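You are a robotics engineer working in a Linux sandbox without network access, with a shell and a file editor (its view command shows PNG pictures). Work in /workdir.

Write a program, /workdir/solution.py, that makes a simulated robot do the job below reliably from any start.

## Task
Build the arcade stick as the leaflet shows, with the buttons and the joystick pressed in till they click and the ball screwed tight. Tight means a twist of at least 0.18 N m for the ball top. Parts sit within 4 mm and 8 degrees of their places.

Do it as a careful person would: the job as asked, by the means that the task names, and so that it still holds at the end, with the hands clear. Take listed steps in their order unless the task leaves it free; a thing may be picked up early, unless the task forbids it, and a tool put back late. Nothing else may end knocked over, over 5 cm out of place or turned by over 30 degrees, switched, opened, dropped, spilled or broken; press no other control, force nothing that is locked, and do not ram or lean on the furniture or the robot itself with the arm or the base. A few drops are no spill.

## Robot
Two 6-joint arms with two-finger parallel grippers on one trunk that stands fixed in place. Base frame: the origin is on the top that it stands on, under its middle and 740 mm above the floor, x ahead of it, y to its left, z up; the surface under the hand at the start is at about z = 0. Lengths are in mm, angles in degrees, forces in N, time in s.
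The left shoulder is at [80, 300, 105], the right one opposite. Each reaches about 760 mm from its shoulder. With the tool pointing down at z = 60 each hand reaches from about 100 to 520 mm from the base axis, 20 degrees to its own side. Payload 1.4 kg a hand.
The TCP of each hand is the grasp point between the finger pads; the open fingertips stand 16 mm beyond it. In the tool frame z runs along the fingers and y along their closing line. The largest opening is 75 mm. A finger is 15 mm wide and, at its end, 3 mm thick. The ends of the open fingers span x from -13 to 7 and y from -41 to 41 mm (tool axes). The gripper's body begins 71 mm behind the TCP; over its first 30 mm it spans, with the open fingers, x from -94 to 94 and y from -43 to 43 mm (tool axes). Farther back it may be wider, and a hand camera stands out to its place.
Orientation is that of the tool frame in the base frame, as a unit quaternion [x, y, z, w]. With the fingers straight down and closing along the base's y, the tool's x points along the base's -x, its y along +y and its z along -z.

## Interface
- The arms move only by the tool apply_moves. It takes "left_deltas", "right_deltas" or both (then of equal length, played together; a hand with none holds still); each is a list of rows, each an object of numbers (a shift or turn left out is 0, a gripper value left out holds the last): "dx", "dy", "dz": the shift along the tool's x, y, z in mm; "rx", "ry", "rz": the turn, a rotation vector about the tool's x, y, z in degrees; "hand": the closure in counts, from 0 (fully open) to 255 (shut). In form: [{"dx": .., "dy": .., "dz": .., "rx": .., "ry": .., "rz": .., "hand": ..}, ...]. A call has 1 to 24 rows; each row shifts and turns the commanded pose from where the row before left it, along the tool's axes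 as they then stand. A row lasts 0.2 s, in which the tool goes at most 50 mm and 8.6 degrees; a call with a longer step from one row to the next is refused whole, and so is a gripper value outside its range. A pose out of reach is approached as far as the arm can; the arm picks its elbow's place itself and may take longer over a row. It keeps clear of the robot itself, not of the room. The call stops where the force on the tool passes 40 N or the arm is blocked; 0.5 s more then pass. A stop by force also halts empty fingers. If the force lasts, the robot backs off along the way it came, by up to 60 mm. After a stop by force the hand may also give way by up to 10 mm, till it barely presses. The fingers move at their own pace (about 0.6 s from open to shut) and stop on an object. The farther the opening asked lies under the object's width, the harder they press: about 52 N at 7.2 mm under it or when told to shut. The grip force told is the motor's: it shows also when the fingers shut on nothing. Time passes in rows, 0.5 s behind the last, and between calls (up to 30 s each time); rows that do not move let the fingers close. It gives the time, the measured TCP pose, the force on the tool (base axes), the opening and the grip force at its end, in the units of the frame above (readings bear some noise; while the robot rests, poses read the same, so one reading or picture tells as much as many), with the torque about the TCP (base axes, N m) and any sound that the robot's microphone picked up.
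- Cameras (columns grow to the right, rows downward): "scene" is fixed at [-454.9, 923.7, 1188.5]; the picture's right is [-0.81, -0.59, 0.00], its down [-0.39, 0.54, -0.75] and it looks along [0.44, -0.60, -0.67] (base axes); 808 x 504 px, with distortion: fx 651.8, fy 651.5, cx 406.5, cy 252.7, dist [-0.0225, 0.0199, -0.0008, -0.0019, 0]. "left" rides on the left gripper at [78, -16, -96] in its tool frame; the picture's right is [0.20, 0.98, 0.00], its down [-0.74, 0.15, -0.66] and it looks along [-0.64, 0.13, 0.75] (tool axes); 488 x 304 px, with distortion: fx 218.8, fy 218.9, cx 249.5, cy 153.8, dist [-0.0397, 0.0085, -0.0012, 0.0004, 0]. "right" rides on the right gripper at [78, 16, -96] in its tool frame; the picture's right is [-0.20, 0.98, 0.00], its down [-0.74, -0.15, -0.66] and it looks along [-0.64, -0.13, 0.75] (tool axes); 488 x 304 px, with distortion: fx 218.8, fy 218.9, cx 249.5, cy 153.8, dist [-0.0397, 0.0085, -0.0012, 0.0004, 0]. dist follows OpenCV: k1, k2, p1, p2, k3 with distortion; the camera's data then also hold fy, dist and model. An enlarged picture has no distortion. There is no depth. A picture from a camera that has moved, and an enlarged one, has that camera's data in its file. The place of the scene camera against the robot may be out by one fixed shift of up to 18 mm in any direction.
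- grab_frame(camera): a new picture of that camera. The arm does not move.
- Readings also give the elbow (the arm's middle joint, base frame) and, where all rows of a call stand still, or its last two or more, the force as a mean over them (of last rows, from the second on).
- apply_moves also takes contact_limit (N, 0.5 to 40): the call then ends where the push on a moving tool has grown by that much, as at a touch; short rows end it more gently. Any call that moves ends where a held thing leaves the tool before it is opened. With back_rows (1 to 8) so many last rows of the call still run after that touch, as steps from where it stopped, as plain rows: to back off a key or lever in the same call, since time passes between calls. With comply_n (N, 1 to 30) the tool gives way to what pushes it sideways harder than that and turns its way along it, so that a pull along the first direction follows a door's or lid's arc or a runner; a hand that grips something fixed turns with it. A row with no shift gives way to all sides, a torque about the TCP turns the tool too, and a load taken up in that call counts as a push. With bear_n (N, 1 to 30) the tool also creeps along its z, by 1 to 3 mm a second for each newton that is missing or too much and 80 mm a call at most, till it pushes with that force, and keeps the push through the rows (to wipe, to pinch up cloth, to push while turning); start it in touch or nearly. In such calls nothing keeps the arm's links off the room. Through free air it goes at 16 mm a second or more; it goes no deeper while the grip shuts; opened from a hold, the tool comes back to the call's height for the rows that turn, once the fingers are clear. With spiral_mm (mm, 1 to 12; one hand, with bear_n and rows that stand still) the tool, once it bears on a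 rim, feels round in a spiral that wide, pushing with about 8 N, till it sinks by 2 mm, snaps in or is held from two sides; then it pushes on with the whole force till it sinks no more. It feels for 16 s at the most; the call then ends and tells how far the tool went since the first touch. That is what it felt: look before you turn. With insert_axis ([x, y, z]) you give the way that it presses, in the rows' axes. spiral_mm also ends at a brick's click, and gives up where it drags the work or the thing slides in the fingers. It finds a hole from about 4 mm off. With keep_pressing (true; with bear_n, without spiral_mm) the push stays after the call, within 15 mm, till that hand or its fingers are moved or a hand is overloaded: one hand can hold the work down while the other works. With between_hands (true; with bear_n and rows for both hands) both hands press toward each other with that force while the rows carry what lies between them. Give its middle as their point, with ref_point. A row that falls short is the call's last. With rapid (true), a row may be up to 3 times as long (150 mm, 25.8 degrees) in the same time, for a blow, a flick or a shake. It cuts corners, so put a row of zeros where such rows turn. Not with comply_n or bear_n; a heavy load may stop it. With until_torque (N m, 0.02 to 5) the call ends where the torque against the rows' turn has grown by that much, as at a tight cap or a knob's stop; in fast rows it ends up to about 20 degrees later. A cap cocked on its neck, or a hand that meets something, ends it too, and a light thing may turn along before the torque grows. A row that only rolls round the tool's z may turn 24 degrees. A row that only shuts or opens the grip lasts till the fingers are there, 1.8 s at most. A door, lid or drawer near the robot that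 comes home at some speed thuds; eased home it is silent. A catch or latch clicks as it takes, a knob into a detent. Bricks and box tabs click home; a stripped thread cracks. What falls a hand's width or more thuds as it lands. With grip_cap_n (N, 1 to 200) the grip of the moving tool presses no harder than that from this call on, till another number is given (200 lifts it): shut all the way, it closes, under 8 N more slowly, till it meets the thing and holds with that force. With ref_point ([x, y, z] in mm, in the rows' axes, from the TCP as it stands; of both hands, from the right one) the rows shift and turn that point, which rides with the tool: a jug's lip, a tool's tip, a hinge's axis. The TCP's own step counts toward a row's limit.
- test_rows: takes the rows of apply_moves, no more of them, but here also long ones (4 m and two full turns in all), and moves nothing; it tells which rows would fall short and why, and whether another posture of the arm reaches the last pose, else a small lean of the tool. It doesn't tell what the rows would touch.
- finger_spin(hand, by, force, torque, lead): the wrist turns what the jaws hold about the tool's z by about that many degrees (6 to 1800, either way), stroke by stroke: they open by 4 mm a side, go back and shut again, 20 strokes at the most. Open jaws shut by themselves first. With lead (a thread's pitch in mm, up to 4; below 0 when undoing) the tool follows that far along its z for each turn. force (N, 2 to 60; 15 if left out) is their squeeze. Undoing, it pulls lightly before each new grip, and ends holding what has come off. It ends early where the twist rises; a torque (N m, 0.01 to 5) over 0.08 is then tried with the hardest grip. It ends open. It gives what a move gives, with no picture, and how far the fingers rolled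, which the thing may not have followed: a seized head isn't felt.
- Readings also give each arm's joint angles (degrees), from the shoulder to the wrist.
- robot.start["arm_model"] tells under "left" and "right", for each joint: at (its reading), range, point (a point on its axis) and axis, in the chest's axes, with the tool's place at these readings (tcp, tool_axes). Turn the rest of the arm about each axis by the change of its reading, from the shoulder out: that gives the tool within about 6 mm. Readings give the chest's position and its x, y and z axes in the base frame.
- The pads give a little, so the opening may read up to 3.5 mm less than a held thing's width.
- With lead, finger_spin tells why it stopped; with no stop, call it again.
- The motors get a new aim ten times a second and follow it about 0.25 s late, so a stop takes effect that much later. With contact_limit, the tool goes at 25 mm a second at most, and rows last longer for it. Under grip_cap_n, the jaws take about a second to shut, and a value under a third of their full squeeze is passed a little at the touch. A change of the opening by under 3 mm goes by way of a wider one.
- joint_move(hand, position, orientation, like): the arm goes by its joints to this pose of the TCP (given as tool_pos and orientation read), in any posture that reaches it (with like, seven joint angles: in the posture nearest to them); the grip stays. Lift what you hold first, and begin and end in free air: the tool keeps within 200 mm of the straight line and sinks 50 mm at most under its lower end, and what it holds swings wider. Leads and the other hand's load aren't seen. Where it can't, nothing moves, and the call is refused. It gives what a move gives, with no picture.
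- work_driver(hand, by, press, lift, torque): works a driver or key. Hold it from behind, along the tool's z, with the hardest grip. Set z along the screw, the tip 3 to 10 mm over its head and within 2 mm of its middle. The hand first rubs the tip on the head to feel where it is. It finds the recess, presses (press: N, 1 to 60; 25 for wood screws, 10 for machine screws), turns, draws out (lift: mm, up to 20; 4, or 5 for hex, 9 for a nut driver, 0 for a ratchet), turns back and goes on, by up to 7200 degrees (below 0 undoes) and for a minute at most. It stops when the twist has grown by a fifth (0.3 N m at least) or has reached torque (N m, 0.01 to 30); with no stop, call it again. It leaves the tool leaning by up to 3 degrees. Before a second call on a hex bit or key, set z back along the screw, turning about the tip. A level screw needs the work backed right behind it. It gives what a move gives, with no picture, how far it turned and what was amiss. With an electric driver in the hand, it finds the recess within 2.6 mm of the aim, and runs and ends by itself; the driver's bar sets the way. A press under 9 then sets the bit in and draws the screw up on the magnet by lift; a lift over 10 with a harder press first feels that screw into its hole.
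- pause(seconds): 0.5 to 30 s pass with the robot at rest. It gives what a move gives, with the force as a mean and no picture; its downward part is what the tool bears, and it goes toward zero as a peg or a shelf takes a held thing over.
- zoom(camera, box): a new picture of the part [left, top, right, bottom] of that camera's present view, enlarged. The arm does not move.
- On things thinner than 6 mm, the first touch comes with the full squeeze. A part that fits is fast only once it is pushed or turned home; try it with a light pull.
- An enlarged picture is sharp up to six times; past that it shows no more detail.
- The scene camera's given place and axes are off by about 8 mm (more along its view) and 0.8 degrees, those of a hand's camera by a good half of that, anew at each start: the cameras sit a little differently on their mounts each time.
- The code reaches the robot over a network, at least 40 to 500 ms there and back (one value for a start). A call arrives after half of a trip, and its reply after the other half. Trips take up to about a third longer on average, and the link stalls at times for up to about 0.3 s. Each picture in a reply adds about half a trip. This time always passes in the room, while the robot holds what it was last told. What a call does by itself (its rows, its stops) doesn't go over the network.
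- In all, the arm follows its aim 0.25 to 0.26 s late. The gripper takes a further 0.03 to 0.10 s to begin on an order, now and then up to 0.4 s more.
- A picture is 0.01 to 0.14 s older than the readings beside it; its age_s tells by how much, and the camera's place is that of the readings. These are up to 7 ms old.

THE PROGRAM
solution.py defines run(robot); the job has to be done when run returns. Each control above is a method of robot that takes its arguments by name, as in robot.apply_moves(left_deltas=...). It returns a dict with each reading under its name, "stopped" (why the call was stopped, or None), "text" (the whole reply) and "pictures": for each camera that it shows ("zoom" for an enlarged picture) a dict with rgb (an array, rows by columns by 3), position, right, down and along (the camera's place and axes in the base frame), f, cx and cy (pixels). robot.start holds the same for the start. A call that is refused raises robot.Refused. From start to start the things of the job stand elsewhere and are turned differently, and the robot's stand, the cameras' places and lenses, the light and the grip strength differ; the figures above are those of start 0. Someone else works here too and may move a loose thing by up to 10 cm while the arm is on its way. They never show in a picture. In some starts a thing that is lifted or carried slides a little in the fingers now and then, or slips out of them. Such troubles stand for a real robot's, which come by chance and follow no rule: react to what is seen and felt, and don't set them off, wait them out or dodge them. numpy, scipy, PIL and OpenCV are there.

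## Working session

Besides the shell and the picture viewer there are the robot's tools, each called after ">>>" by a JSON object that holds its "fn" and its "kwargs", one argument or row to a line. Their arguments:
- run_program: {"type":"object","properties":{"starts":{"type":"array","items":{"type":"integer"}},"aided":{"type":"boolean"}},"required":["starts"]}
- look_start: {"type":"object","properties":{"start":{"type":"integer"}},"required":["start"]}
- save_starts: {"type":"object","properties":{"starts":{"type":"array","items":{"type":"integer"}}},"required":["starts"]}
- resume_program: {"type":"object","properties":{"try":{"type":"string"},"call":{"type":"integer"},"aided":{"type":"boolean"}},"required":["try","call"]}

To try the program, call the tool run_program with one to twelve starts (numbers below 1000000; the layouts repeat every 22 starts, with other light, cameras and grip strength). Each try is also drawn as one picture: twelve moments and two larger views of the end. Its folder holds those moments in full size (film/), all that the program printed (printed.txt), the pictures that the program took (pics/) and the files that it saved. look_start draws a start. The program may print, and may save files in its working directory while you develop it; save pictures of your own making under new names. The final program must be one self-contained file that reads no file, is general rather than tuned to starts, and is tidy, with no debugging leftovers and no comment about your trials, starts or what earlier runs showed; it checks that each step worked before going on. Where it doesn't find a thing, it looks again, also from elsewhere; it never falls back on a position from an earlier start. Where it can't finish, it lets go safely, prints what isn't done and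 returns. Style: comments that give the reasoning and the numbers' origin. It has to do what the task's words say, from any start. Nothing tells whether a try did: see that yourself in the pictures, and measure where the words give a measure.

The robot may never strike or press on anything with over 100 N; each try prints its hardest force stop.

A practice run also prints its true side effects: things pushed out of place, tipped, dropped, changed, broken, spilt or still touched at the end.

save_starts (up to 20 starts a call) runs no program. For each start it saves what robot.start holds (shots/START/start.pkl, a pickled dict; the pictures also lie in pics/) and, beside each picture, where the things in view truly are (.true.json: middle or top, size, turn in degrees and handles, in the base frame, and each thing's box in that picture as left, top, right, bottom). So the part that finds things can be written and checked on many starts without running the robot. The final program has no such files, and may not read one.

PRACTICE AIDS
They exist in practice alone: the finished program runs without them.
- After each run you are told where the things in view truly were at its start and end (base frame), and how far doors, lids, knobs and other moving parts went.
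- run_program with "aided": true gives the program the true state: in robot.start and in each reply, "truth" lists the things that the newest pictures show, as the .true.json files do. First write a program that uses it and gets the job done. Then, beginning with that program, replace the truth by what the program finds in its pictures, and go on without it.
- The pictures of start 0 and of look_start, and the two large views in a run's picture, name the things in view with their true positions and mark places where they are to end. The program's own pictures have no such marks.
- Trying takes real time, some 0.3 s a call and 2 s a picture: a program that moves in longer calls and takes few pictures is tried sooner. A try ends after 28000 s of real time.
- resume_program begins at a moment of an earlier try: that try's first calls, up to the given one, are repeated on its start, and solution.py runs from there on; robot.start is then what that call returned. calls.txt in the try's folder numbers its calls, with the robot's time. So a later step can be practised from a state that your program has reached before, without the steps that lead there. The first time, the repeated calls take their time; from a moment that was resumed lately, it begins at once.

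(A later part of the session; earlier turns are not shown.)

```bash
cd /workdir; cat src/e_find.py src/f_clear.py
```

```text
# ---------------------------------------------------------------- finding things in a picture

def grid_around(centre, half, cell):
    steps = np.arange(-half, half + cell / 2, cell)
    return np.stack(np.meshgrid(centre[0] + steps, centre[1] + steps, indexing="ij"), -1)


def from_above(view, grid, z, mask):
    """The picture laid on a level plane, and where it shows that plane."""
    points = np.dstack([grid, np.full(grid.shape[:2], z)])
    return sample(view.image, view.pixels(points)), view.shows(points, mask)


def peaks(scores, count, apart):
    """The places of the highest scores, no two closer than `apart` cells."""
    scores = scores.copy()
    for _ in range(count):
        i, j = np.unravel_index(scores.argmax(), scores.shape)
        yield i, j
        scores[max(0, i - apart):i + apart + 1, max(0, j - apart):j + apart + 1] = -np.inf


def case_pattern(filled, yaw, cell):
    """Where the case's top is dark (channel 0) and coloured (channel 1), seen from above."""
    half = int(170 / cell)
    pattern = np.zeros((2, 2 * half + 1, 2 * half + 1), np.float32)

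    def paint(points, dark, coloured):
        corners = cv2.convexHull(((carry(upright(0, 0, 0, yaw), points)[:, 1::-1] / cell + half) * 16).astype(np.int32))
        for layer, value in zip(pattern, (dark, coloured)):
            cv2.fillConvexPoly(layer, corners, value, shift=4)

    paint(case_body(np.eye(4)) * 0.95, -0.6, -0.6)
    strip, *patches = label_pieces()
    paint(strip.points, 0.3, 0.3)
    for patch in patches:
        paint(patch.points, 0, 1.5)
    for number, seat in enumerate(SEATS[:len(BUTTON_SEATS) + 1]):
        paint(hole_piece(seat).points, float(number >= filled), float(number < filled and seat is not STICK_SEAT))
    return np.dstack(pattern)


def find_case(view, filled, heights=(0.0,), yaws=np.arange(60) * 6 * DEGREE):
    """The case's pose as this picture alone tells it, or None.

    Before the calibration the camera's height is in doubt, so several are tried.
    """
    cell, mask, guesses = 5.0, view.cover(), []
    grid = grid_around(view.eye[:2] + 150 * unit(view.camera[:2, 2]), 330, cell)
    patterns = [case_pattern(filled, yaw, cell) for yaw in yaws]
    for z in CASE_HEIGHT + np.array(heights):
        image, seen = from_above(view, grid, z, mask)
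        value = image.max(2)
        ground = cv2.morphologyEx(value, cv2.MORPH_CLOSE, np.ones((13, 13), np.uint8))
        dark = np.clip((0.65 - value / (ground + 1e-3)) / 0.25, 0, 1)
        coloured = np.clip(((value - image.min(2)) / (value + 0.1) - 0.25) / 0.2, 0, 1)
        marks = np.dstack([dark * (1 - coloured), coloured]) * seen[..., None]
        half = len(patterns[0]) // 2
        marks = np.pad(marks, ((half, half), (half, half), (0, 0)))
        scores = np.array([cv2.matchTemplate(marks, pattern, cv2.TM_CCORR) for pattern in patterns])
        guesses += [(scores[:, i, j].max(), upright(*grid[i, j], z, yaws[scores[:, i, j].argmax()]))
                    for i, j in peaks(scores.max(0), 2, 4)]
    guesses.sort(key=lambda guess: -guess[0])
    # A score of 90 is about three holes, the least that can fix the pose.
    fits = [fit(view, guess, case_pieces(filled), [25] * 3 + [6 * DEGREE] * 3, 8, view.tool, mask)
            for score, guess in guesses[:3] if score > max(90, 0.8 * guesses[0][0])]
    best = max(fits, key=lambda found: found.count * found.support, default=None)
    return best if best and best.support > 0.7 and best.count > 100 else None


def find_fingers(view):
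    """The tool's true pose, by the fingers' outline.  The camera may sit over 10 mm off its place."""
    pieces, mask = hand_pieces(view.opening), np.zeros(view.size[::-1], np.uint8)
    starts = [view.tool @ shift(*step) for step in block(*[(-7, 0, 7)] * 3)]
    reach = view.focal[0] / 25   # 5 mm at the fingertips
    fits = [fit(view, start, pieces, [8] * 3 + [0.5 * DEGREE] * 3, reach, view.tool, mask) for start in starts]
    return max(fits, key=lambda found: found.support)


def calibrate(arms, sightings, fingers):
    """Fits the arms' errors, their cameras' mounts and the case's pose to what was seen.

    `sightings` and `fingers` are pairs of a view and a fit in it, of the case and of the
    fingers.  Returns the case's pose and how badly each sighting agrees (1 is usual).
    """
    def whiten(found, floor):
        return np.linalg.cholesky(inverse(inverse(found.information) + np.diag(np.square(floor)))).T

    groups = []
    for arm in arms:
        mine = [(view, found) for view, found in sightings if view.arm is arm]
        tips = [(view, found) for view, found in fingers if view.arm is arm]
        groups.append(dict(
            arm=arm, q=np.array([view.q for view, _ in mine]), way=np.array([view.way for view, _ in mine]),
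            camera_in_case=np.array([inverse(found.pose) @ view.camera for view, found in mine]),
            # What this model of the arm cannot explain: about 0.6 mm and 0.15 degrees.
            weights=np.array([whiten(found, [0.6] * 3 + [0.15 * DEGREE] * 3) for _, found in mine]),
            tips=[(inverse(view.camera) @ found.pose, whiten(found, [0.1] * 3 + [0.3 * DEGREE] * 3))
                  for view, found in tips]))
    first = sightings[0][1].pose
    mount_spread = np.array([5] * 3 + [0.6 * DEGREE] * 3)

    def unpack(state):
        case = upright(first[0, 3] + state[0], first[1, 3] + state[1], CASE_HEIGHT, yaw_of(first) + state[2] * DEGREE)
        return case, [(USUAL_ERRORS + own[:3] * ERROR_SPREAD, arm.given_mount @ twist(own[3] * mount_spread),
                       shift(*arm.base) @ twist(USUAL_FOOT + own[4] * FOOT_SPREAD) @ shift(*-arm.base))
                      for arm, own in zip(arms, state[3:].reshape(-1, 5, 6))]

    def misses(state):
        case, models = unpack(state)
        of_case, of_fingers = [], []
        for group, (errors, mount, foot) in zip(groups, models):
            of_fingers += [weight @ untwist(mount @ tool) for tool, weight in group["tips"]]
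            if len(group["q"]):
                tools = foot @ group["arm"].nominal(group["q"] + group["arm"].bend(group["q"], group["way"], errors))
                miss = untwist(inverse(tools) @ case @ group["camera_in_case"] @ inverse(mount))
                of_case += list(np.einsum("nij,nj->ni", group["weights"], miss))
        return np.array(of_case), np.ravel(of_fingers)

    def residuals(state):
        of_case, of_fingers = misses(state)
        # Damping large misses keeps one false sighting from spoiling the rest.
        of_case = of_case / (1 + (length(of_case)[:, None] / 6) ** 2) ** 0.35
        return np.r_[of_case.ravel(), of_fingers, state[3:]]

    state = least_squares(residuals, np.zeros(3 + 30 * len(arms)), max_nfev=40, ftol=1e-4).x
    case, models = unpack(state)
    for arm, model in zip(arms, models):
        arm.errors, arm.mount, arm.foot = model
    views = [view for arm in arms for view, _ in sightings if view.arm is arm]
    return case, dict(zip(views, length(misses(state)[0]) / np.sqrt(6)))


def colour_mask(view, colour):
    """The pixels that clearly have this colour, and next to them the faint ones of rims and shaded sides."""
    hue, saturation, value = cv2.split(cv2.cvtColor(view.image, cv2.COLOR_RGB2HSV))
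    # Red, orange and yellow lie 22 degrees apart; the others have more room.
    off = np.abs(wrap(hue - HUES[colour], 360)) - (10 if HUES[colour] < 60 else 20)
    clear = (off < 0) & (saturation > 0.4) & (saturation * value > 0.09)
    own = np.ptp(COLOURS[colour]) / max(COLOURS[colour])
    faint = (off < 5) & (saturation > 0.22 * own) & (saturation * value > 0.025)
    return faint & cv2.dilate(clear.astype(np.uint8), np.ones((11, 11), np.uint8))


def silhouette(view, frame, pieces):
    mask = np.zeros(view.size[::-1], np.uint8)
    for piece in pieces:
        corners = np.clip(view.hull(carry(frame, piece.points))[1], -9999, 9999)
        cv2.fillConvexPoly(mask, (corners * 8).round().astype(np.int32), 1, shift=3)
    return mask


def shown_share(view, frame, pieces, mask):
    points = carry(frame, np.vstack([piece.points for piece in pieces]))
    return view.shows(points, mask).mean()


def refit(view, kind, frame, mask, off=8.0):
    """Fits a resting part that may be so far off.

    Its height and tilt are kept, since what it rests on tells them better than a picture does.
    """
    middle = middle_of(kind, frame)
    turning = 8 * DEGREE if kind is JOYSTICK or abs(frame[2, 2]) < 0.9 else 1e-4
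    found = fit(view, frame, kind.pieces, [off, off, 1.5, 0.5 * DEGREE, 0.5 * DEGREE, turning],
                max(2.0, 0.9 * off * view.sharpness(middle)), shift(*middle), mask)
    ray = middle_of(kind, found.pose) - view.eye
    spot = view.eye + ray * (middle[2] - view.eye[2]) / ray[2]
    return found._replace(pose=upright(*spot, yaw_of(found.pose @ inverse(frame))) @ shift(*-middle) @ frame)


def explain_blob(view, blob, centre, kinds, tumbled, floor, mask):
    """Which of these parts, resting how, a patch of colour is: (kind, pose) or None."""
    def overlap(kind, frame):
        shape = silhouette(view, frame, kind.pieces) & (1 - mask)
        return np.count_nonzero(shape & blob) / max(np.count_nonzero(shape | blob), 1)

    def judge(kind, guess):
        found = refit(view, kind, guess, mask)
        share = overlap(kind, found.pose)
        good = share > 0.78 and found.support > 0.6 and shown_share(view, found.pose, kind.pieces, mask) > 0.7
        return good * (2.4 * share + 0.6 * found.support), kind, found.pose

    options = [judge(kind, resting(kind, view.on_plane(centre, floor + kind.height / 2)[0])) for kind in kinds]
    if max(option[0] for option in options) < 2.8:
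        for kind in tumbled.intersection(kinds):
            for tilt, height in kind.fallen:
                middle = view.on_plane(centre, floor + height)[0]
                guesses = [resting(kind, middle, yaw, tilt) for yaw in np.arange(12 if tilt < 3 else 1) * 30 * DEGREE]
                shares = np.array([overlap(kind, guess) for guess in guesses])
                # Parts mostly stand, so a fallen one has to fit clearly better.
                options += [(score - 0.1, *rest) for score, *rest in
                            (judge(kind, guesses[i]) for i in np.argsort(-shares)[:3] if shares[i] > 0.6)]
    score, kind, frame = max(options, key=lambda option: option[0])
    return (kind, frame) if score > 0 else None


def find_coloured(view, tumbled, floor, mask):
    """The coloured parts that rest at this height, as (kind, pose); the `tumbled` kinds may have fallen over."""
    found = []
    for colour in COLOURS:
        count, labels, stats, centres = cv2.connectedComponentsWithStats(colour_mask(view, colour) & (1 - mask))
        for label in range(1, count):
            scale = view.focal[0] / max(view.depth(view.on_plane(centres[label], floor + 16)[0]), 1)
            # In square mm: from the sleeve seen end on to a button that the picture's corner stretches.
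            if scale > 0.4 and 150 < stats[label, cv2.CC_STAT_AREA] / scale ** 2 < 4000:
                blob = cv2.morphologyEx((labels == label).astype(np.uint8), cv2.MORPH_CLOSE, np.ones((5, 5), np.uint8))
                kinds = [kind for kind in KINDS if kind.colour == colour]
                found.append(explain_blob(view, blob, centres[label], kinds, tumbled, floor, mask))
    return [each for each in found if each]


def find_outline(view, outlines, z, mask):
    """Where on a level plane edges run along one of these closed outlines: (place, its number).

    Only the edges' directions count, not which side is lighter: their angles are doubled.
    """
    cell, half = 2.5, 18
    grid = grid_around(view.eye[:2] + 150 * unit(view.camera[:2, 2]), 300, cell)
    image, seen = from_above(view, grid, z, mask)
    slope = np.einsum("kij,k->ij", np.gradient(image.mean(2)), [1, 1j])
    field = seen * slope ** 2 / (np.abs(slope) ** 2 + 0.008 ** 2)
    field = np.pad(np.dstack([field.real, field.imag]).astype(np.float32), ((half, half), (half, half), (0, 0)))
    scores = []
    for outline in outlines:
        points = outline[:, 0] + 1j * outline[:, 1]
        sides = np.roll(points, -1) - points
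        marks = points[:, None] + sides[:, None] * np.linspace(0.1, 0.9, 240 // len(points))
        pattern = np.zeros((2 * half + 1,) * 2, complex)
        cells = tuple((axis / cell).round().astype(int) + half for axis in (marks.real, marks.imag))
        np.add.at(pattern, cells, -(sides / np.abs(sides))[:, None] ** 2 / marks.size)
        scores.append(cv2.matchTemplate(field, np.dstack([pattern.real, pattern.imag]).astype(np.float32), cv2.TM_CCORR))
    scores = np.array(scores)
    # A lone corner scores a half.
    return [(grid[i, j], scores[:, i, j].argmax()) for i, j in peaks(scores.max(0), 3, 8) if scores[:, i, j].max() > 0.5]


def surface(view, frame, points, mask):
    """The colours at these points of a part, where they show."""
    points = carry(frame, points)
    return sample(view.image, view.pixels(points))[view.shows(points, mask)]


def is_joystick(view, found, mask):
    """Its plate is evenly grey; the few points behind the shaft are left out."""
    plate = surface(view, found.pose, np.vstack([ring(14, PLATE_TOP), ring(22, PLATE_TOP)]), mask)
    if found.support < 0.72 or len(plate) < 70:
        return False
    low, high = np.percentile(plate.mean(1), [15, 85])
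    return low > 0.2 and high < 1.25 * low and np.median(np.ptp(plate, axis=1)) < 0.12


def is_washer(view, found, mask):
    """It is a black ring on a lighter ground."""
    face, ground = (surface(view, found.pose, ring(radius, 2), mask) for radius in (13, 25))
    if found.support < 0.8 or len(face) < 36 or len(ground) < 24:
        return False
    return np.percentile(face.max(1), 90) < min(0.45, 0.7 * np.median(ground.max(1)))


def find_joysticks(view, floor, mask):
    yaws = np.arange(12) * 7.5 * DEGREE
    squares = [carry(upright(0, 0, 0, yaw), ring(27 * np.sqrt(2), 0, 8)[1::2]) for yaw in yaws]
    fits = [refit(view, JOYSTICK, upright(*spot, floor, yaws[number]), mask, 4)
            for spot, number in find_outline(view, squares, floor + PLATE_TOP, mask)]
    return [(JOYSTICK, found.pose) for found in fits if is_joystick(view, found, mask)]


def find_washers(view, floors, mask):
    """The washer's apparent size tells on which of these heights it lies."""
    washers = []
    for spot, _ in find_outline(view, [ring(20)], np.mean(floors) + 2, mask):
        guess = upright(*spot, np.mean(floors))
        free = fit(view, guess, WASHER.pieces, [15, 15, 15, 0.5 * DEGREE, 0.5 * DEGREE, 1e-4], 4, mask=mask).pose
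        floor = min(floors, key=lambda z: abs(z - free[2, 3]))
        found = refit(view, WASHER, upright(*view.on_plane(view.pixels(place_of(free)), floor)[0]), mask, 2)
        if abs(free[2, 3] - floor) < 15 and is_washer(view, found, mask):
            washers.append((WASHER, found.pose))
    return washers
# ---------------------------------------------------------------- keeping clear of things

# A box, grown sideways by `radius` so that it serves as a drum too; `into` leads into its frame.
Solid = namedtuple("Solid", "into half radius")


def solid(frame, xs, ys, zs, radius=0.0):
    bounds = np.array([xs, ys, zs], float)
    return Solid(inverse(frame @ shift(*bounds.mean(1))), np.ptp(bounds, axis=1) / 2, radius)


def post(frame, radius, low, high):
    return solid(frame, (0, 0), (0, 0), (low, high), radius)


def rod(start, end, radius):
    rotation = Rotation.align_vectors([unit(np.subtract(end, start))], [UP])[0].as_matrix()
    return post(pose(rotation, start), radius, -radius, length(np.subtract(end, start)) + radius)


def distance(body, points):
    x, y, z = np.moveaxis(np.abs(points @ body.into[:3, :3].T + body.into[:3, 3]) - body.half, -1, 0)
    side = np.hypot(np.maximum(x, 0), np.maximum(y, 0)) + np.minimum(np.maximum(x, y), 0) - body.radius
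    return np.hypot(np.maximum(side, 0), np.maximum(z, 0)) + np.minimum(np.maximum(side, z), 0)


def gap(spheres, solids):
    """The least distance between each stack of spheres (x, y, z, radius) and any solid, up to 60."""
    least = np.full(spheres.shape[:-2], 60.0)
    if spheres.size:
        low, high = spheres[..., :3].reshape(-1, 3).min(0), spheres[..., :3].reshape(-1, 3).max(0)
        for body in solids:
            if distance(body, (low + high) / 2) < length(high - low) / 2 + 100:
                least = np.minimum(least, (distance(body, spheres[..., :3]) - spheres[..., 3]).min(-1))
    return least


def part_solids(kind, frame):
    if kind is JOYSTICK:
        return [solid(frame, (-27, 27), (-27, 27), (0, PLATE_TOP)), post(frame, 4.5, 0, SHAFT_TOP)]
    if kind in BUTTON_KINDS:
        return [post(frame, kind.radius, 0, 25.7), post(frame, kind.radius - 4.7, 0, kind.height)]
    return [post(frame, kind.radius, 0, kind.height)]


def hand_spheres(opening):
    """Spheres that fill the fingers, the gripper's body and the camera, in the tool's frame."""
    spheres = [(x, y, -86, 15) for x in (-79, -55, -32, -8) for y in (-28, 0, 28)]
    spheres += [(40, 0, -100, 20), (82, 14, -103, 20), (82, -14, -103, 20), (-44, 0, -125, 30)]
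    # Height, back edge and thickness of a finger, from its tip to its root.
    for z, back, thick in ((14.6, -6, 2.7), (8, -12, 4), (0, -19, 5.5), (-10, -26, 7), (-20, -33, 11),
                           (-30, -40, 15), (-42, -60, 20), (-58, -84, 25)):
        xs = np.linspace(back + thick / 2, 7 - thick / 2, int((7 - back) / max(thick, 6)) + 1)
        spheres += [(x, side * (opening + thick) / 2, z, thick / 2) for x in xs for side in (-1, 1)]
    return np.array(spheres)


def load_spheres(kind, held):
    rims = [ring(kind.radius, z, 12) for z in (0, min(kind.height, 30))]
    return np.pad(carry(held, np.vstack(rims)), ((0, 0), (0, 1)))


def carried(tool, spheres):
    centres = carry(tool, spheres[:, :3])
    return np.concatenate([centres, np.broadcast_to(spheres[:, 3:], centres.shape[:-1] + (1,))], -1)


def limbs(arm, q):
    """The tool's pose, and the arm as rods (start, end, radius): upper arm, forearm, wrist, two motors."""
    tool, axes, points = arm.true_chain(q)
    shoulder, elbow, wrist = (points[..., i, :] for i in (1, 2, 3))
    knuckle, palm = np.moveaxis(carry(tool, [[-44, 0, -166], [-44, 0, -125]]), -2, 0)
    return tool, [(shoulder, elbow, 40), (elbow, wrist, 42), (wrist, knuckle, 38), (knuckle, palm, 32),
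                  (knuckle - 45 * axes[..., 4, :], knuckle - 70 * axes[..., 4, :], 38)]


def arm_solids(arm, q):
    tool, rods = limbs(arm, q)
    return [rod(*each) for each in rods] + [solid(tool, (-94, 102), (-62, 62), (-125, -40)),
                                            solid(tool, (-45, 7), (-50, 50), (-40, 16))]


def foot_solids(arm):
    """The arm's column, and the plate that it is bolted on."""
    frame = arm.foot @ shift(*arm.base[:2])
    return [post(frame, 50, 0, 145), solid(frame, (-40, 40), (-100, 100), (0, 8))]


def clearance(arm, q, solids, riders):
    """How far the arm and the spheres that ride with its tool stay from the solids, in each posture."""
    tool, rods = limbs(arm, q)
    spheres = []
    for start, end, radius in rods:
        count = 1 + int(np.ceil(length(end - start).max() / 45))
        centres = np.moveaxis(np.linspace(start, end, count), 0, -2)
        spheres.append(np.concatenate([centres, np.full(centres.shape[:-1] + (1,), radius)], -1))
    return np.minimum(gap(np.concatenate(spheres, -2), solids), gap(carried(tool, riders), solids + foot_solids(arm)))


def climb(arm, tool, height):
    """Postures straight up from a pose to that height.

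    The wrist cannot point down when the hand is high, so the hand leans outward as far as needed.
    """
    outward = unit((place_of(tool) - arm.base) * [1, 1, 0])
    leans = turn(np.arange(0, 41, 4)[:, None] * DEGREE * np.cross(outward, UP)) @ tool[:3, :3]
    rises = np.linspace(0, height - tool[2, 3], max(1, int(np.ceil((height - tool[2, 3]) / 15)) + 1))[1:]
    if not len(rises):
        return np.zeros((0, 6))
    q, found = arm.solve(pose(leans, (place_of(tool) + rises[:, None] * UP)[:, None]))
    return q[np.arange(len(q)), found.argmax(1)][found.any(1)]


def tucked(arm, q, reach=200.0):
    """A posture with the same heading and roll, and the hand drawn in and up."""
    target = pose(hand_turn(0, 18 * DEGREE), arm.base * [1, 1, 0] + [reach, 0, 175])
    folded = arm.solve(target)[0]
    folded[[0, 5]] = q[[0, 5]]
    return folded


def parked(arm):
    """Where an arm waits.  Only the left one has room to turn outward."""
    return tucked(arm, np.eye(6)[0] * (-20 if arm.side == "left" else 0) * DEGREE, 170)


def route(arm, goal, solids, riders):
    """The postures of a way to the posture `goal`: up, over and down."""
    start, end = arm.tool, arm.tool_for(goal)
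    hang = (riders[:, 2] + riders[:, 3]).max()
    # Whatever else stands on the table is lower than this; the swing passes above it.
    unknown = [solid(np.eye(4), (-2000, 2000), (-2000, 2000), (-100, 70))]
    ends = clearance(arm, np.array([arm.q, goal]), solids, riders)
    best = (-np.inf, None)
    for height in (105 + hang, 135 + hang):
        rise = np.vstack([arm.q, climb(arm, start, height)])
        sink = np.vstack([goal, climb(arm, end, height)])[::-1]
        first, last = tucked(arm, rise[-1]), tucked(arm, sink[0])
        for vias in ([], [first], [last], [first, last]):
            corners = [rise[-1], *vias, sink[0]]
            swing = np.vstack([np.linspace(a, b, int(np.abs(b - a).max() / (4 * DEGREE)) + 2)
                               for a, b in zip(corners, corners[1:])])
            # The way may be as tight as its ends are, and elsewhere should leave 20 mm.
            room = min(clearance(arm, swing, solids, riders).min() + max(0, 20 - ends.min()) / 2,
                       gap(carried(arm.tool_for(swing), riders), unknown).min() + 5, 20)
            if room > best[0] + 2:
                best = (room, np.vstack([rise, swing, sink])[1:])
            if best[0] > 18:
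                return best[1]
    if best[0] < 3:
        raise Setback(f"the {arm.side} arm has no free way to {place_of(end).round()}")
    return best[1]
```

```bash
cd /workdir; cat src/g_bench.py src/h_job.py src/z_dev.py; cat dev/build.py
```

```text
# ---------------------------------------------------------------- what is known of the bench

@dataclass(eq=False)
class Part:
    kind: Kind
    frame: np.ndarray
    trust: float


class Bench:
    def __init__(self, arms):
        self.arms = arms
        self.case = None
        self.filled = 0
        self.loose = []
        self.stands = []
        self.leaflets = [solid(pose(turn([0, 35 * DEGREE, 0]), (520, -40, 0)), (0, 20), (-290, 290), (0, 290))]
        self.right_edge = min(-445.0, arms[1].tool[1, 3] - 70)

    def solids(self, arm, without=None, later=False):
        """All that this arm has to keep clear of, now or later, when the other one is parked."""
        other = self.arms[1 - self.arms.index(arm)]
        edge = min([self.right_edge] + [part.frame[1, 3] - 62 for part in self.loose])
        found = arm_solids(other, parked(other) if later else other.q) + foot_solids(other) + self.leaflets + [
            solid(np.eye(4), (-2000, 2000), (-2000, edge), (-100, 2000)),
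            post(np.eye(4), 50, 0, 48), rod((0, 0, 30), (-164, 0, 534), 24)]
        found += [post(frame, 21, 0, STAND_HEIGHT) for frame in self.stands]
        for part in self.loose:
            if part is not without:
                found += part_solids(part.kind, part.frame)
        if self.case is not None:
            found.append(solid(self.case, *np.outer(CASE_HALF, (-1, 1)), (-CASE_HEIGHT, 0)))
            for seat in SEATS[:self.filled]:
                found += part_solids(seat.kind, self.case @ shift(*seat.place))
        return found

    def hidden(self, view):
        bodies = [case_body(self.case)]
        for seat in SEATS[:self.filled]:
            bodies += [carry(self.case @ shift(*seat.place), piece.points) for piece in seat.kind.pieces]
        return view.cover(bodies)

    def note_parts(self, view):
        for score, kind, frame in find_coloured(view, self.hidden(view)):
            trust = (view.focal[0] / view.depth(place_of(frame))) ** 2 * score
            near = [part for part in self.loose if length(place_of(part.frame) - place_of(frame)) < 25]
            if all(part.trust < 1.5 * trust for part in near):
                self.loose = [part for part in self.loose if part not in near] + [Part(kind, frame, trust)]
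# ---------------------------------------------------------------- choosing grips

YAWS = np.arange(24) * 15 * DEGREE
PITCHES = np.array([0, 6, 12, 18, 26, 34, 42]) * DEGREE
Grip = namedtuple("Grip", "cost arm pitch tool")


def grip_on(kind, frame, yaw, pitch):
    """The tool's poses that hold an upright part standing at `frame`."""
    rotation = hand_turn(yaw, pitch)
    return pose(rotation, place_of(frame) + kind.grip * UP - rotation[..., 2] * (16 - kind.below))


def letting_go_height(seat):
    """How far above its place a part is let go: the fingertips stop 3 mm above what is under them."""
    floor = 0.0 if seat.kind in BUTTON_KINDS else PLATE_TOP - PLATE_AT
    return max(0.0, floor + 3 - (seat.place[2] + seat.kind.grip - seat.kind.below))


def grip_costs(arm, tools, rises, solids, opening):
    """How bad each pose of the tool is, taken at these heights above itself; infinite where it won't do."""
    stack = np.array([shift(z=rise) @ tools for rise in rises])
    q, found = arm.solve(stack)
    costs = np.full(tools.shape[:-2], np.inf)
    usable = found.all(0)
    if usable.any():
        room = clearance(arm, q[:, usable], solids, hand_spheres(opening)).min(0)
        slack = arm.range_left(q[:, usable]).min(0)
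        costs[usable] = (np.where(room > 1, 4 * np.exp(-room / 5), np.inf) + np.exp(-slack / (3 * DEGREE))
                         + 0.1 * q[0, usable, 5] ** 2 + 4 * np.exp(-q[0, usable, 2] / (20 * DEGREE)))
    return costs


# ---------------------------------------------------------------- the job

class Job:
    def __init__(self, robot):
        self.link = Link(robot)
        self.arms = [Arm(self.link, side) for side in ("left", "right")]
        self.bench = Bench(self.arms)

    # ---- moving and looking

    def travel(self, arm, goal, opening=None, load=None):
        riders = hand_spheres(max(arm.opening, opening or 0))
        if load is not None:
            riders = np.vstack([riders, load_spheres(*load)])
        arm.follow(route(arm, goal, self.bench.solids(arm), riders), 32.0, opening)

    def park(self, arm):
        goal = parked(arm)
        if np.abs(arm.q - goal).max() > 5 * DEGREE:
            self.travel(arm, goal)

    def use(self, arm):
        self.park(self.arms[1 - self.arms.index(arm)])

    def look(self, arm, around=None, reach=60.0):
        """A picture of the arm's camera; with `around`, enlarged to `reach` mm about that point."""
        if around is None:
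            return View(self.link.call("grab_frame", camera=arm.side)["pictures"][arm.side], arm)
        whole = View(self.link.start["pictures"][arm.side], arm)
        half = np.minimum(reach * whole.focal[0] / whole.depth(around) * np.array([1.6, 1]), whole.size / 2 - 1)
        middle = np.clip(whole.pixels(around), half, whole.size - half)
        box = np.r_[middle - half, middle + half].round().astype(int).tolist()
        return View(self.link.call("zoom", camera=arm.side, box=box)["pictures"]["zoom"], arm)

    def viewpoints(self, arm, lowest):
        """Free postures to look from, with the fingertips at least `lowest` above the table."""
        spots = block((180, 260, 340), (lowest + 20, lowest + 55), (4, 14, 28))
        targets = pose(hand_turn(0, spots[:, 2] * DEGREE), arm.base * [1, 1, 0] + np.insert(spots[:, :2], 1, 0, 1))
        bent, found = arm.solve(targets)
        turns = block(np.arange(-80, 101, 20), (-14, 0, 14), np.arange(-105, 106, 35)) * DEGREE
        q = np.repeat(bent[found], len(turns), 0)
        q[:, [0, 4, 5]] = np.tile(turns + [0, 90 * DEGREE, 0], (found.sum(), 1))
        return q[clearance(arm, q, self.bench.solids(arm), hand_spheres(FULL_OPENING)) > 30]

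    @staticmethod
    def sharpness(arm, q, points, view):
        """How many pixels a mm at each point would get from each posture; 0 where it would not show."""
        local = carry(inverse(arm.tool_for(q) @ arm.mount), points)
        depth = np.maximum(local[..., 2], 1)
        pixels = local[..., :2] / depth[..., None] * view.focal + view.centre
        free = view.within(pixels, 20) & (sample(view.cover(margin=10), np.clip(pixels, -9, 9999)) == 0)
        return free * view.focal[0] / length(local)

    # ---- calibration

    def calibrate(self):
        bench, fingers, views, sightings = self.bench, [], [], []
        for arm in self.arms:
            view = View(self.link.start["pictures"][arm.side], arm)
            view = self.look(arm, place_of(arm.tool), 50)
            fingers.append((view, find_fingers(view)))
            arm.mount = inverse(fingers[-1][1].pose) @ view.camera
        for arm in self.arms:
            self.park(arm)
        for arm in self.arms[::-1]:
            self.use(arm)
            sample_view = View(self.link.start["pictures"][arm.side], arm)
            options, used = self.viewpoints(arm, 120), []
            for _ in range(9):
                case = bench.case if bench.case is not None else upright(300, -100 - 150 * len(used), CASE_HEIGHT)
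                marks = carry(case, [(*seat.place[:2], 0) for seat in SEATS[:11]] + [(-120, 60, 0), (-60, 60, 0)])
                worth = np.minimum(self.sharpness(arm, options, marks, sample_view), 0.8).mean(1)
                good = options[worth > 0.75 * worth.max()]
                apart = np.min([length((good - q) * [1, 1, 1, 1, 1.5, 0.5]) for q in used + [arm.q]], 0)
                used.append(good[apart.argmax()] if used else options[worth.argmax()])
                self.travel(arm, used[-1], FULL_OPENING)
                views.append(self.look(arm))
                found = find_case(views[-1], 0, (-20, 0, 20))
                if found:
                    sightings.append((views[-1], found))
                    bench.case = upright(*found.pose[:2, 3], CASE_HEIGHT, yaw_of(found.pose))
                if sum(view.arm is arm for view, _ in sightings) >= 6:
                    break
        bench.case, self.misfit = calibrate(self.arms, sightings, fingers)
        for view in views:
            view.locate()
            bench.note_parts(view)

    # ---- taking a part

    def plan(self, seat, parts):
        bench, kind, best = self.bench, seat.kind, (np.inf,)
        yaws, pitches = np.meshgrid(YAWS, PITCHES)
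        target = bench.case @ shift(*seat.place)
        for arm in self.arms:
            drop = letting_go_height(seat)
            for part in parts:
                yaws, pitches = np.meshgrid(YAWS + yaw_of(part.frame), PITCHES)
                takes = grip_on(kind, part.frame, yaws, pitches)
                take = grip_costs(arm, takes, (0, 25), bench.solids(arm, part, True), kind.width + 16)
                puts = grip_on(kind, target, yaws - yaw_of(part.frame) + yaw_of(target), pitches)
                entry = (0 if seat.place[2] < 0 else SHAFT_TOP - PLATE_AT) - seat.place[2]
                put = grip_costs(arm, puts, (drop, entry + 8), bench.solids(arm, None, True), kind.width + 7)
                step = 6 if kind is JOYSTICK else 1
                total = np.array([take + np.roll(put, -k, 1) for k in range(0, 24, step)]) + (pitches / (12 * DEGREE)) ** 2
                k, i, j = np.unravel_index(total.argmin(), total.shape)
                if total[k, i, j] < best[0]:
                    best = (total[k, i, j], arm, part, takes[i, j], puts[i, (j + k * step) % 24])
        return best

    def take(self, arm, part, tool):
        kind = part.kind
        self.use(arm)
        relative = inverse(part.frame) @ tool
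        self.travel(arm, climb(arm, tool, max(100.0, tool[2, 3] + 45))[-1], kind.width + 18)
        view = self.look(arm)
        found = fit(view, part.frame, kind.pieces, loose_spread(kind, 8), 12, mask=self.bench.hidden(view))
        self.note("part", view, found, part.frame)
        if found.support < 0.6:
            raise Setback(f"the {kind.name} is not where it was")
        frame = on_table(view, kind, found.pose)
        tool = frame @ relative
        down = np.vstack([arm.solve(tool)[0], climb(arm, tool, arm.tool[2, 3] - 10)])[::-1]
        arm.follow(down, 14.0)
        arm.trim(np.zeros(3), place_of(tool), across=1.2)
        held = inverse(arm.tool) @ frame
        arm.fingers(0, 6, grip_cap_n=15 if kind is WASHER else 200)
        if abs(arm.opening - kind.width + 1.5) > 3.5:
            raise Setback(f"the fingers closed to {arm.opening} mm on the {kind.name}")
        held[1, 3] = 0
        self.bench.loose.remove(part)
        return held

    def sight(self, arm, seat, held, zoom):
        kind = seat.kind
        view = self.look(arm, place_of(arm.tool @ held), 65) if zoom else self.look(arm)
        scale = view.focal[0] / 130
        spread = [2, 0.5, 2, 1 * DEGREE, 2 * DEGREE, 2 * DEGREE if kind is JOYSTICK else 1e-4]
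        pivot = arm.tool @ held @ shift(z=kind.grip)
        pivot = pose(arm.tool[:3, :3], place_of(pivot))
        part = fit(view, arm.tool @ held, kind.pieces, spread, (2 if zoom else 4) * scale, pivot)
        mask = view.cover([carry(part.pose, piece.points) for piece in kind.pieces])
        case = fit(view, self.bench.case, case_pieces(self.bench.filled), [4] * 3 + [0.5 * DEGREE] * 3,
                   (2 if zoom else 5) * scale, arm.tool, mask)
        self.note("held", view, part, arm.tool @ held)
        self.note("case", view, case, self.bench.case)
        if part.support < 0.5 or case.support < 0.6:
            raise Setback("the part or the case does not show")
        return inverse(arm.tool) @ part.pose, case.pose

    def insert(self, arm, seat, held, tool):
        kind = seat.kind
        entry = (0 if seat.place[2] < 0 else SHAFT_TOP - PLATE_AT) - seat.place[2]
        turned = inverse(self.bench.case @ shift(*seat.place)) @ tool @ held
        yaw = yaw_of(turned)
        if kind is JOYSTICK:
            yaw -= wrap(yaw, np.pi / 2)
        home = upright(*seat.place, yaw)
        self.travel(arm, climb(arm, tool, tool[2, 3] + entry + 20)[-1], load=(kind, held))
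        first, case = self.sight(arm, seat, held, False)
        held = first
        arm.go(case @ home @ shift(z=entry + 6) @ inverse(held), 8.0)

        def offset():
            return untwist(inverse(case @ home) @ arm.tool @ held)

        for attempt in range(5):
            tool = case @ home @ inverse(held)
            arm.trim(place_of(held), place_of(case @ home @ shift(z=entry - 1)), 4,
                     yaw=np.arctan2(-tool[0, 1], tool[1, 1]) if kind is JOYSTICK else None)
            self.note("trimmed", offset())
            if attempt and length(offset()[:2]) < 1.5 and shifted < 1.5:
                arm.sink(place_of(held), offset()[2] - entry + 6)
                self.note("entered", offset())
                if offset()[2] < entry - 3:
                    break
                held, case = self.sight(arm, seat, first, True)
                self.note("blocked", offset())
                arm.sink(place_of(held), offset()[2] - entry - 3)
                continue
            before = offset()
            held, case = self.sight(arm, seat, first, True)
            shifted = length((offset() - before)[:2])
            self.note("seen", offset())
        return held, case, home

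    def note(self, *what):
        pass


# ================================================================ development only
import base64, io, pickle, sys, time, traceback, zlib
np.set_printoptions(precision=2, suppress=True, linewidth=220)


class Log:
    def __init__(s, robot, start=None):
        s.r = robot; s.start = start or robot.start; s.Refused = robot.Refused; s.calls = []; s.t = 0; s.truth = {}; s.base = 0

    def __getattr__(s, n):
        def f(**k):
            try:
                r = getattr(s.r, n)(**k)
            except s.r.Refused as e:
                s.calls.append((n, k, str(e))); raise
            s.t = r.get('time_s', s.t)
            c = dict(r)
            if 'pictures' in c:
                c['pictures'] = {a: dict(p, rgb=cv2.imencode('.png', np.ascontiguousarray(p['rgb']))[1]) for a, p in c['pictures'].items()}
            s.calls.append((n, k, c))
            snd = [l for l in r['text'].split('\n') if not l.startswith(('time_s', 'left_', 'right_', 'chest', 'taken', 'truth')) and 'allow a turn' not in l]
            if n not in ('zoom', 'grab_frame') and (snd or r['stopped']):
                print(f'   [{s.base + len(s.calls)}] {n}:', ' | '.join(snd)[:300])
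            return r
        return f

    def save(s):
        pickle.dump((s.start, s.calls), open('log.pkl', 'wb'))


def shared(robot):
    g = globals()
    table = {n: g[n] for n in g if isinstance(g[n], type) and g[n].__module__ == Job.__module__}
    table.update({k.name: k for k in BUTTON_KINDS + [JOYSTICK, WASHER, SLEEVE, BALL]}, robot=robot)
    return table


def dump_state(job, extra=None):
    names = {id(v): k for k, v in shared(job.link.robot).items()}

    class P(pickle.Pickler):
        def persistent_id(s, o):
            return names.get(id(o), 'none' if isinstance(o, View) else None)
    f = io.BytesIO()
    start = {k: v for k, v in job.link.robot.start.items() if k != 'pictures'}
    start['pictures'] = {k: dict(p, rgb=np.zeros_like(p['rgb']) + 128) for k, p in job.link.robot.start['pictures'].items() if k != 'scene'}
    P(f).dump((start, job, extra, job.link.robot.base + len(job.link.robot.calls)))
    return zlib.compress(f.getvalue())


def load_state(robot, data):
    table = shared(robot)

    class U(pickle.Unpickler):
        def persistent_load(s, k):
            return table.get(k)
    robot.start, job, extra, robot.base = U(io.BytesIO(zlib.decompress(data))).load()
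    return job, extra


def checkpoint(job, name, extra=None):
    n = job.link.robot.base + len(job.link.robot.calls)
    open(f'ck_{n:04d}_{name}.bin', 'wb').write(dump_state(job, extra))


def dev_note(self, what, *a):
    head = f'{self.link.robot.t:6.1f} [{self.link.robot.base + len(self.link.robot.calls)}] {what}'
    if a and isinstance(a[0], View):
        v, f, was = a
        d = Arm.difference(was, f.pose)
        print(head, 'support %.2f n %d' % (f.support, f.count), 'moved', d * [1, 1, 1, 57.3, 57.3, 57.3])
    elif a and np.shape(a[0]) == (6,):
        print(head, a[0] * [1, 1, 1, 57.3, 57.3, 57.3], *a[1:], *['F', ARM[0].force] if ARM else [])
    else:
        print(head, *a)


ARM = []
Job.note = dev_note
import glob,sys,base64
src='\n\n'.join(open(f).read().rstrip('\n')+'\n' for f in sorted(glob.glob('/workdir/src/[a-y]_*.py')))
if len(sys.argv)>1 and sys.argv[1]!='final':
    src+=open('/workdir/src/z_dev.py').read()
    ck=base64.b64encode(open(sys.argv[2],'rb').read()).decode() if len(sys.argv)>2 else ''
    src+='\nCHECKPOINT = base64.b64decode(%r)\n'%ck+open(sys.argv[1]).read()
open('/workdir/solution.py','w').write(src)
compile(src,'solution.py','exec')
```

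```bash
cd /workdir; cat dev/m3.py dev/m1.py dev/fake.py dev/replay.py dev/lib.py dev/views.py; ls runs; ls runs/017_start1
```

```text
def old_state(robot):
    old, extra = load_state(robot, CHECKPOINT)
    job = Job(robot)
    for a, o in zip(job.arms, old.arms):
        a.__dict__.update({k: v for k, v in o.__dict__.items() if k != 'robot'})
    job.bench.__dict__.update({k: v for k, v in old.bench.__dict__.items() if k != 'arms'})
    return job

def tell(job, arm, name, what=''):
    r = job.link.call('grab_frame', camera=arm.side)
    for t in r.get('truth', []):
        if name in t['name'] or ('case' in t['name'] and name == 'ball'):
            print('      true', what, t['name'], t['centre'], t['yaw'], t['tilt'], t['foot_top_z'])

def insert2(job, arm, seat, held, tool):
    kind = seat.kind
    entry = SHAFT_TOP - PLATE_AT - seat.place[2]
    rim = entry if kind is BALL else SHOULDER_AT - PLATE_AT - seat.place[2]
    home = upright(*seat.place, yaw_of(inverse(job.bench.case @ shift(*seat.place)) @ tool @ held))
    job.travel(arm, climb(arm, tool, tool[2, 3] + entry + 20)[-1], load=(kind, held))
    held, case = job.sight(arm, seat, held, False)
    job.bench.case = case
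    arm.go(case @ home @ shift(z=entry + 5) @ inverse(held), 8.0)
    def offset(): return untwist(inverse(case @ home) @ arm.tool @ held)
    held, case = job.sight(arm, seat, held, True)
    job.note('seen', offset())
    arm.trim(place_of(held), place_of(case @ home @ shift(z=rim) @ shift(*OFF)), entry + 3.5 - rim, across=0.8)
    job.note('trimmed', offset())
    arm.sink(place_of(held), offset()[2] - rim + (8 if kind is BALL else 1)); job.note('sunk', offset())
    tell(job, arm, kind.name)
    arm.follow(climb(arm, arm.tool, arm.tool[2, 3] + (25 if kind is not BALL else 2)), 8.0, kind.width + 16, 3)
    tell(job, arm, kind.name, 'let go')
    return case @ home

def screw(job, arm, home):
    frame = home @ shift(z=2)
    yaws = np.arange(180, -181, -5) * DEGREE + arm.q[0] * arm.sense
    best = (0,)
    for pitch in PITCHES:
        rot = hand_turn(yaws, np.full(len(yaws), pitch))
        tools = pose(rot, place_of(frame) + BALL_MIDDLE * UP - rot[..., 2] * 4)
        q, ok = arm.solve(tools)
        ok &= (arm.range_left(q) > 3 * DEGREE) & (q[:, 2] > 30 * DEGREE)
        idx = np.flatnonzero(ok)
        runs = np.split(idx, np.flatnonzero(np.diff(idx) > 1) + 1)
        r = max(runs, key=len)
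        if len(r) - pitch / DEGREE * 0.4 > best[0]: best = (len(r) - pitch / DEGREE * 0.4, tools[r], q[r])
    _, tools, q = best
    def offset(): return np.r_[carry(arm.tool, [[0, 0, 4]])[0] - place_of(frame) - BALL_MIDDLE * UP, 0, 0, yaw_of(arm.tool)]
    def show(t): job.note(t, offset(), 'T', arm.torque, 'lag', (arm.aim - arm.q - arm.bias) / DEGREE, 'open', arm.opening)
    k = np.abs(q - arm.q).sum(1).argmin()
    arm.follow(q[k::-1], 40.0)
    for stroke in range(14):
        arm.aim_at(arm.aim); arm.trim([0, 0, 4], place_of(frame) + BALL_MIDDLE * UP, across=0.9)
        show('start')
        arm.fingers(0, 4, grip_cap_n=15)
        try: arm.follow(q, 38.0, free=False, until_torque=0.12); show('turned')
        except Setback as e:
            arm.anchor(); show('stopped'); tell(job, arm, 'ball')
            if stroke > 7: break
        k = np.abs(q - arm.q).sum(1).argmin()
        arm.follow(q[k::-1], 38.0, 62, 2)
    k = np.abs(q - arm.q).sum(1).argmin()
    arm.follow(q[k:max(k - 8, 0):-1] if k > 1 else q[:2], 38.0, 62, 2)
    arm.aim_at(arm.aim); arm.trim([0, 0, 4], place_of(frame) + BALL_MIDDLE * UP, across=0.9)
    arm.fingers(0, 5, grip_cap_n=200); show('firm')
    for torque in (0.1, 0.2, 0.2, 0.3, 0.3, 0.3, 0.4, 0.4, 0.4, 0.5, 0.5, 0.5, 0.6, 0.6, 0.7, 0.7, 0.8, 0.8, 1.0, 1.0, 1.2, 1.2, 1.5, 1.5):
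        arm.wring(torque); show(f'twist {torque}')
        if 'crack' in job.link.heard: break
        if torque in (0.4, 0.8, 1.2): tell(job, arm, 'ball')
    tell(job, arm, 'ball')
    arm.aim_at(arm.q + arm.bias)
    arm.follow(climb(arm, arm.tool, arm.tool[2, 3] + 40), 8.0, 60, 3)

OFF = (-1.0, 0.8, 0)
def run(robot):
    robot = Log(robot)
    try:
        job = old_state(robot); b = job.bench
        for seat in SEATS[b.filled:]:
            cost, arm, part, take, put = job.plan(seat, [p for p in b.loose if p.kind is seat.kind])
            ARM[:] = [arm]; print('---', seat.kind.name, arm.side)
            held = job.take(arm, part, take)
            home = insert2(job, arm, seat, held, put)
            b.filled += 1
            checkpoint(job, 'seat', home)
        screw(job, arm, home)
    except Exception:
        traceback.print_exc(file=sys.stdout)
    finally:
        robot.save()
def cheat(job):
    b = job.bench; case = [t for t in TRUTH if 'case' in t['name']][0]
    fix = b.case @ inverse(upright(*case['centre'][:2], 52, case['yaw'] * DEGREE)); b.loose = []
    kinds = {k.name: k for k in BUTTON_KINDS + [JOYSTICK, WASHER, SLEEVE, BALL]}
    for t in TRUTH:
        k = kinds.get(t['name'].replace('arcade ', '').replace('small ', '').replace(' unit', ''))
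        if k: b.loose.append(Part(k, fix @ upright(*t['centre'][:2], k.rest, t['yaw'] * DEGREE), 1))
    b.stands = [p.frame @ shift(z=-14) for p in b.loose if p.kind is WASHER]

def finish(job, arm, seat, held, case, home):
    kind = seat.kind
    def state(t): job.note(t, untwist(inverse(case @ home) @ arm.tool @ held))
    if kind is BALL:
        checkpoint(job, 'ball', (arm.side, held, case, home))
        for i in range(4):
            r = arm.read(job.robot.finger_spin(hand=arm.side, by=720, torque=0.25, lead=1.0)); state('spun')
        return
    tips = (inverse(held) @ [0, 0, 16, 1])[2]
    drop = letting_go_height(seat) + (kind.grip - kind.below - tips if letting_go_height(seat) else 0); print('tips', tips)
    arm.go(case @ home @ shift(z=drop + (3 if kind is JOYSTICK else 0.3)) @ inverse(held), 5.0); state('down')
    if kind is JOYSTICK:
        for f in (6, 12, 18, 24, 30):
            arm.press(place_of(held), f, 3); state(f'press {f}')
            if 'snap' in arm.sounds: break
        arm.send([arm.q + arm.bias] * 2)
    if kind not in BUTTON_KINDS:
        arm.go(shift(z=10) @ arm.tool, 8.0, kind.width + 10, 3)
        return
    rot = (case @ home @ inverse(held))[:3, :3]; tip = np.array([0, 0, 16.]); spot = place_of(case @ home @ shift(z=29.8))
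    def at(h): return pose(rot, spot + h * UP - rot @ tip)
    def state(t): job.note(t, np.r_[carry(arm.tool, [tip])[0] - spot, 0, 0, 0])
    arm.go(at(13), 9.0, kind.width + 7, 2)
    arm.go(at(0), 5.0, 0, 2); state('touch')
    for f in (8, 11, 14, 18, 24):
        arm.press(tip, f, 3)
        if 'snap' in arm.sounds: state(f'press {f}'); break
    else: state('NO SNAP')

def run(robot):
    robot = Log(robot)
    try:
        if CHECKPOINT: job, extra = load_state(robot, CHECKPOINT)
        else:
            job = Job(robot); job.calibrate(); job.misfit = None
        b = job.bench
        if not b.filled: cheat(job)
        for seat in SEATS[b.filled:]:
            parts = [p for p in b.loose if p.kind is seat.kind]
            cost, arm, part, take, put = job.plan(seat, parts)
            ARM[:] = [arm]
            print('---', seat.kind.name, arm.side, round(cost, 2), 'yaw', round(yaw_of(take) / DEGREE), round(yaw_of(put) / DEGREE), 'tilt', round(180 - tilt_of(take) / DEGREE))
            try:
                held = job.take(arm, part, take); print('opening', arm.opening, arm.reply[arm.side + '_grasp_force'])
                finish(job, arm, seat, *job.insert(arm, seat, held, put))
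            except Setback as e: print('SETBACK', e)
            b.filled += 1
            checkpoint(job, 'seat')
    except Exception:
        traceback.print_exc(file=sys.stdout)
    finally:
        robot.save()
"""Ideal robot without pictures' content: joints follow their aim through friction; for catching slips of the pen."""
import sys,types,pickle,numpy as np
def load(path='/workdir/solution.py'):
    m=types.ModuleType('sol'); sys.modules['sol']=m; g=m.__dict__
    exec(compile(open(path).read(),path,'exec'),g); return g
"""replay(run): runs the run's own solution.py against its log; hooks get the namespace first."""
import pickle,glob,sys,time,os,cv2,numpy as np
class Done(BaseException): pass
class Replay:
    class Refused(Exception): pass
    def __init__(s,d,stop=None):
        s.start,s.calls=pickle.load(open(d+'/log.pkl','rb')); s.n=0; s.stop=stop
    def __getattr__(s,name):
        def f(**k):
            if s.n>=len(s.calls) or (s.stop and s.n>=s.stop): raise Done()
            n,kk,r=s.calls[s.n]; s.n+=1
            if n!=name: print('DIVERGED at',s.n,n,name); raise Done()
            if isinstance(r,str): raise s.Refused(r)
            r=dict(r)
            if 'pictures' in r: r['pictures']={a:dict(p,rgb=cv2.imdecode(p['rgb'],1)) for a,p in r['pictures'].items()}
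            return r
        return f
def replay(d,hook=None,stop=None,quiet=True):
    d=glob.glob(f'/workdir/runs/{d}*')[0]; import types
    m=types.ModuleType('sol'); sys.modules['sol']=m; g=m.__dict__
    exec(compile(open(d+'/solution.py').read(),d+'/solution.py','exec'),g)
    g['Log'].save=lambda s:None; g['checkpoint']=lambda *a,**k:None
    if quiet: g['print']=lambda *a,**k:None
    r=Replay(d,stop)
    if hook: hook(g,r)
    try: g['run'](r)
    except Done: pass
    return g
def show(v,k=1,gain=200): return cv2.resize(np.clip(v.image*gain,0,255).astype(np.uint8),None,fx=k,fy=k,interpolation=cv2.INTER_CUBIC)
def sheet(ims,cols,name='/workdir/tmp/a.png'):
    h=max(i.shape[0] for i in ims); w=max(i.shape[1] for i in ims); W=np.zeros((h*((len(ims)+cols-1)//cols),w*cols,3),np.uint8)
    for n,i in enumerate(ims): W[n//cols*h:n//cols*h+i.shape[0],n%cols*w:n%cols*w+i.shape[1]]=i
    cv2.imwrite(name,W[...,::-1])
def fits_hook(store,k=1,lo=0,hi=10**9):
    """draws every fit into its picture: green = edge found, magenta = not"""
    def hook(g,r):
        real=g['fit']
        def fit(view,frame,pieces,spread,reach,pivot=None,mask=None):
            f=real(view,frame,pieces,spread,reach,pivot,mask)
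            if lo<=r.n<=hi:
                im=store.setdefault((r.n,id(view)),show(view,k))
                P,N,T,W,E=g['trace'](view,f.pose,pieces,view.cover() if mask is None else mask)
                if len(P)>1:
                    px=view.pixels(g['carry'](f.pose,P)); off,st=g['find_edges'](view,px,N,T,E,2)
                    for u,ok in zip(px,(st>.012)&(abs(off)<1.1)):
                        cv2.circle(im,tuple(((u+.5)*k-.5).round().astype(int).tolist()),1,(0,255,0) if ok else (255,0,255),-1)
            return f
        g['fit']=fit
    return hook
import glob,pickle,json,sys,time
_src=''.join(open(f).read() for f in sorted(glob.glob('/workdir/src/[a-y]_*.py')))
open('/workdir/tmp/all.py','w').write(_src)
exec(compile(_src,'/workdir/tmp/all.py','exec'))
np.set_printoptions(precision=2,suppress=True,linewidth=200)
class Dummy:
    def __init__(s,start): s.start=start
class Fixed:
    q=way=None; opening=75
    def __init__(s,p): s.mount=np.eye(4); s.T=camera_pose(p)
    def tool_for(s,*a): return s.T
def show(v,k=1,gain=200): return cv2.resize(np.clip(v.image*gain,0,255).astype(np.uint8),None,fx=k,fy=k,interpolation=cv2.INTER_CUBIC)
def draw(im,v,frame,pieces,k=1,mask=None,col=(0,255,255)):
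    P=trace(v,frame,pieces,v.cover() if mask is None else mask)[0]
    for u in v.pixels(carry(frame,P)):
        x,y=((u+.5)*k-.5).round().astype(int)
        if 0<=y<im.shape[0] and 0<=x<im.shape[1]: cv2.circle(im,(x,y),int(k>1.5),col,-1)
    return im
def sheet(ims,cols,name='tmp/a.png'):
    h=max(i.shape[0] for i in ims); w=max(i.shape[1] for i in ims); W=np.zeros((h*((len(ims)+cols-1)//cols),w*cols,3),np.uint8)
    for n,i in enumerate(ims): W[n//cols*h:n//cols*h+i.shape[0],n%cols*w:n%cols*w+i.shape[1]]=i
    cv2.imwrite(name,W[...,::-1])
"""Views from the old survey logs; each camera is placed by the case fit, so the truth holds as it is."""
exec(open('/workdir/dev/lib.py').read())
import os,copy
TRUTH=pickle.load(open('/workdir/tmp/truth.pkl','rb'))
NAMED={k.name:k for k in KINDS}
def kind_of(t): return NAMED.get(t['name'].replace('arcade ','').replace('small ','').replace(' unit',''))
def load_old(start):
    st,calls=pickle.load(open(f'/workdir/runs/007_start{start}/log.pkl','rb'))
    arms={s:Arm(Dummy(st),s) for s in('left','right')}
    views=[]
    for n,k,r,t in calls:
        if n=='grab_frame':
            a=arms[k['camera']]; p=r['pictures'][a.side]; T=camera_pose(p)@inverse(a.given_mount)
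            for _ in range(2):
                F,J=a.jacobian(a.q); a.q=a.q+np.linalg.solve(J,a.difference(F,T))
            v=View(p,a); v.other_q=arms['left' if a.side=='right' else 'right'].q; views.append(v)
        else:
            for a in arms.values(): a.read(r)
    cache=f'/workdir/tmp/old{start}.pkl'
    if not os.path.exists(cache):
        fingers=[]
        for a in arms.values():
            v=View(st['pictures'][a.side],a); v.opening=75; f=find_fingers(v); fingers.append((v,f)); a.mount=inverse(f.pose)@v.camera
        sight=[]
        for v in views[::3]:
            v.locate(); f=find_case(v,0,(-20,0,20))
            if f: sight.append((v,f))
        case,mis=calibrate(list(arms.values()),sight,fingers)
        pickle.dump((case,{s:(a.errors,a.mount,a.foot) for s,a in arms.items()}),open(cache,'wb'))
    case,models=pickle.load(open(cache,'rb'))
    for s,a in arms.items(): a.errors,a.mount,a.foot=models[s]
    for v in views: v.locate()
    T=TRUTH[start%22]; c=[t for t in T if 'case' in t['name']][0]
    fix=case@inverse(upright(*c['centre'][:2],52,c['yaw']*DEGREE))
    truth=[(kind_of(t),fix@upright(*t['centre'][:2],14*(kind_of(t) is WASHER),t['yaw']*DEGREE)) for t in T if kind_of(t)]
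    return arms,views,case,truth
002_start1
004_start1
005_start11
005_start7
005_start8
006_start1
007_start1
007_start10
007_start15
008_start7
009_start7
010_start2
011_start1
012_start2
013_start1
014_start1
015_start2
015_start23
016_start1
017_start1
018_start1
019_start1
calls.txt
ck_0065_seat.bin
ck_0142_seat.bin
ck_0170_seat.bin
ck_0196_seat.bin
ck_0230_seat.bin
ck_0252_seat.bin
ck_0278_seat.bin
ck_0300_seat.bin
ck_0330_seat.bin
ck_0354_seat.bin
ck_0386_seat.bin
ck_0412_seat.bin
ck_0438_seat.bin
ck_0464_ball.bin
ck_0468_seat.bin
film
film.png
log.pkl
pics
printed.txt
solution.py
```

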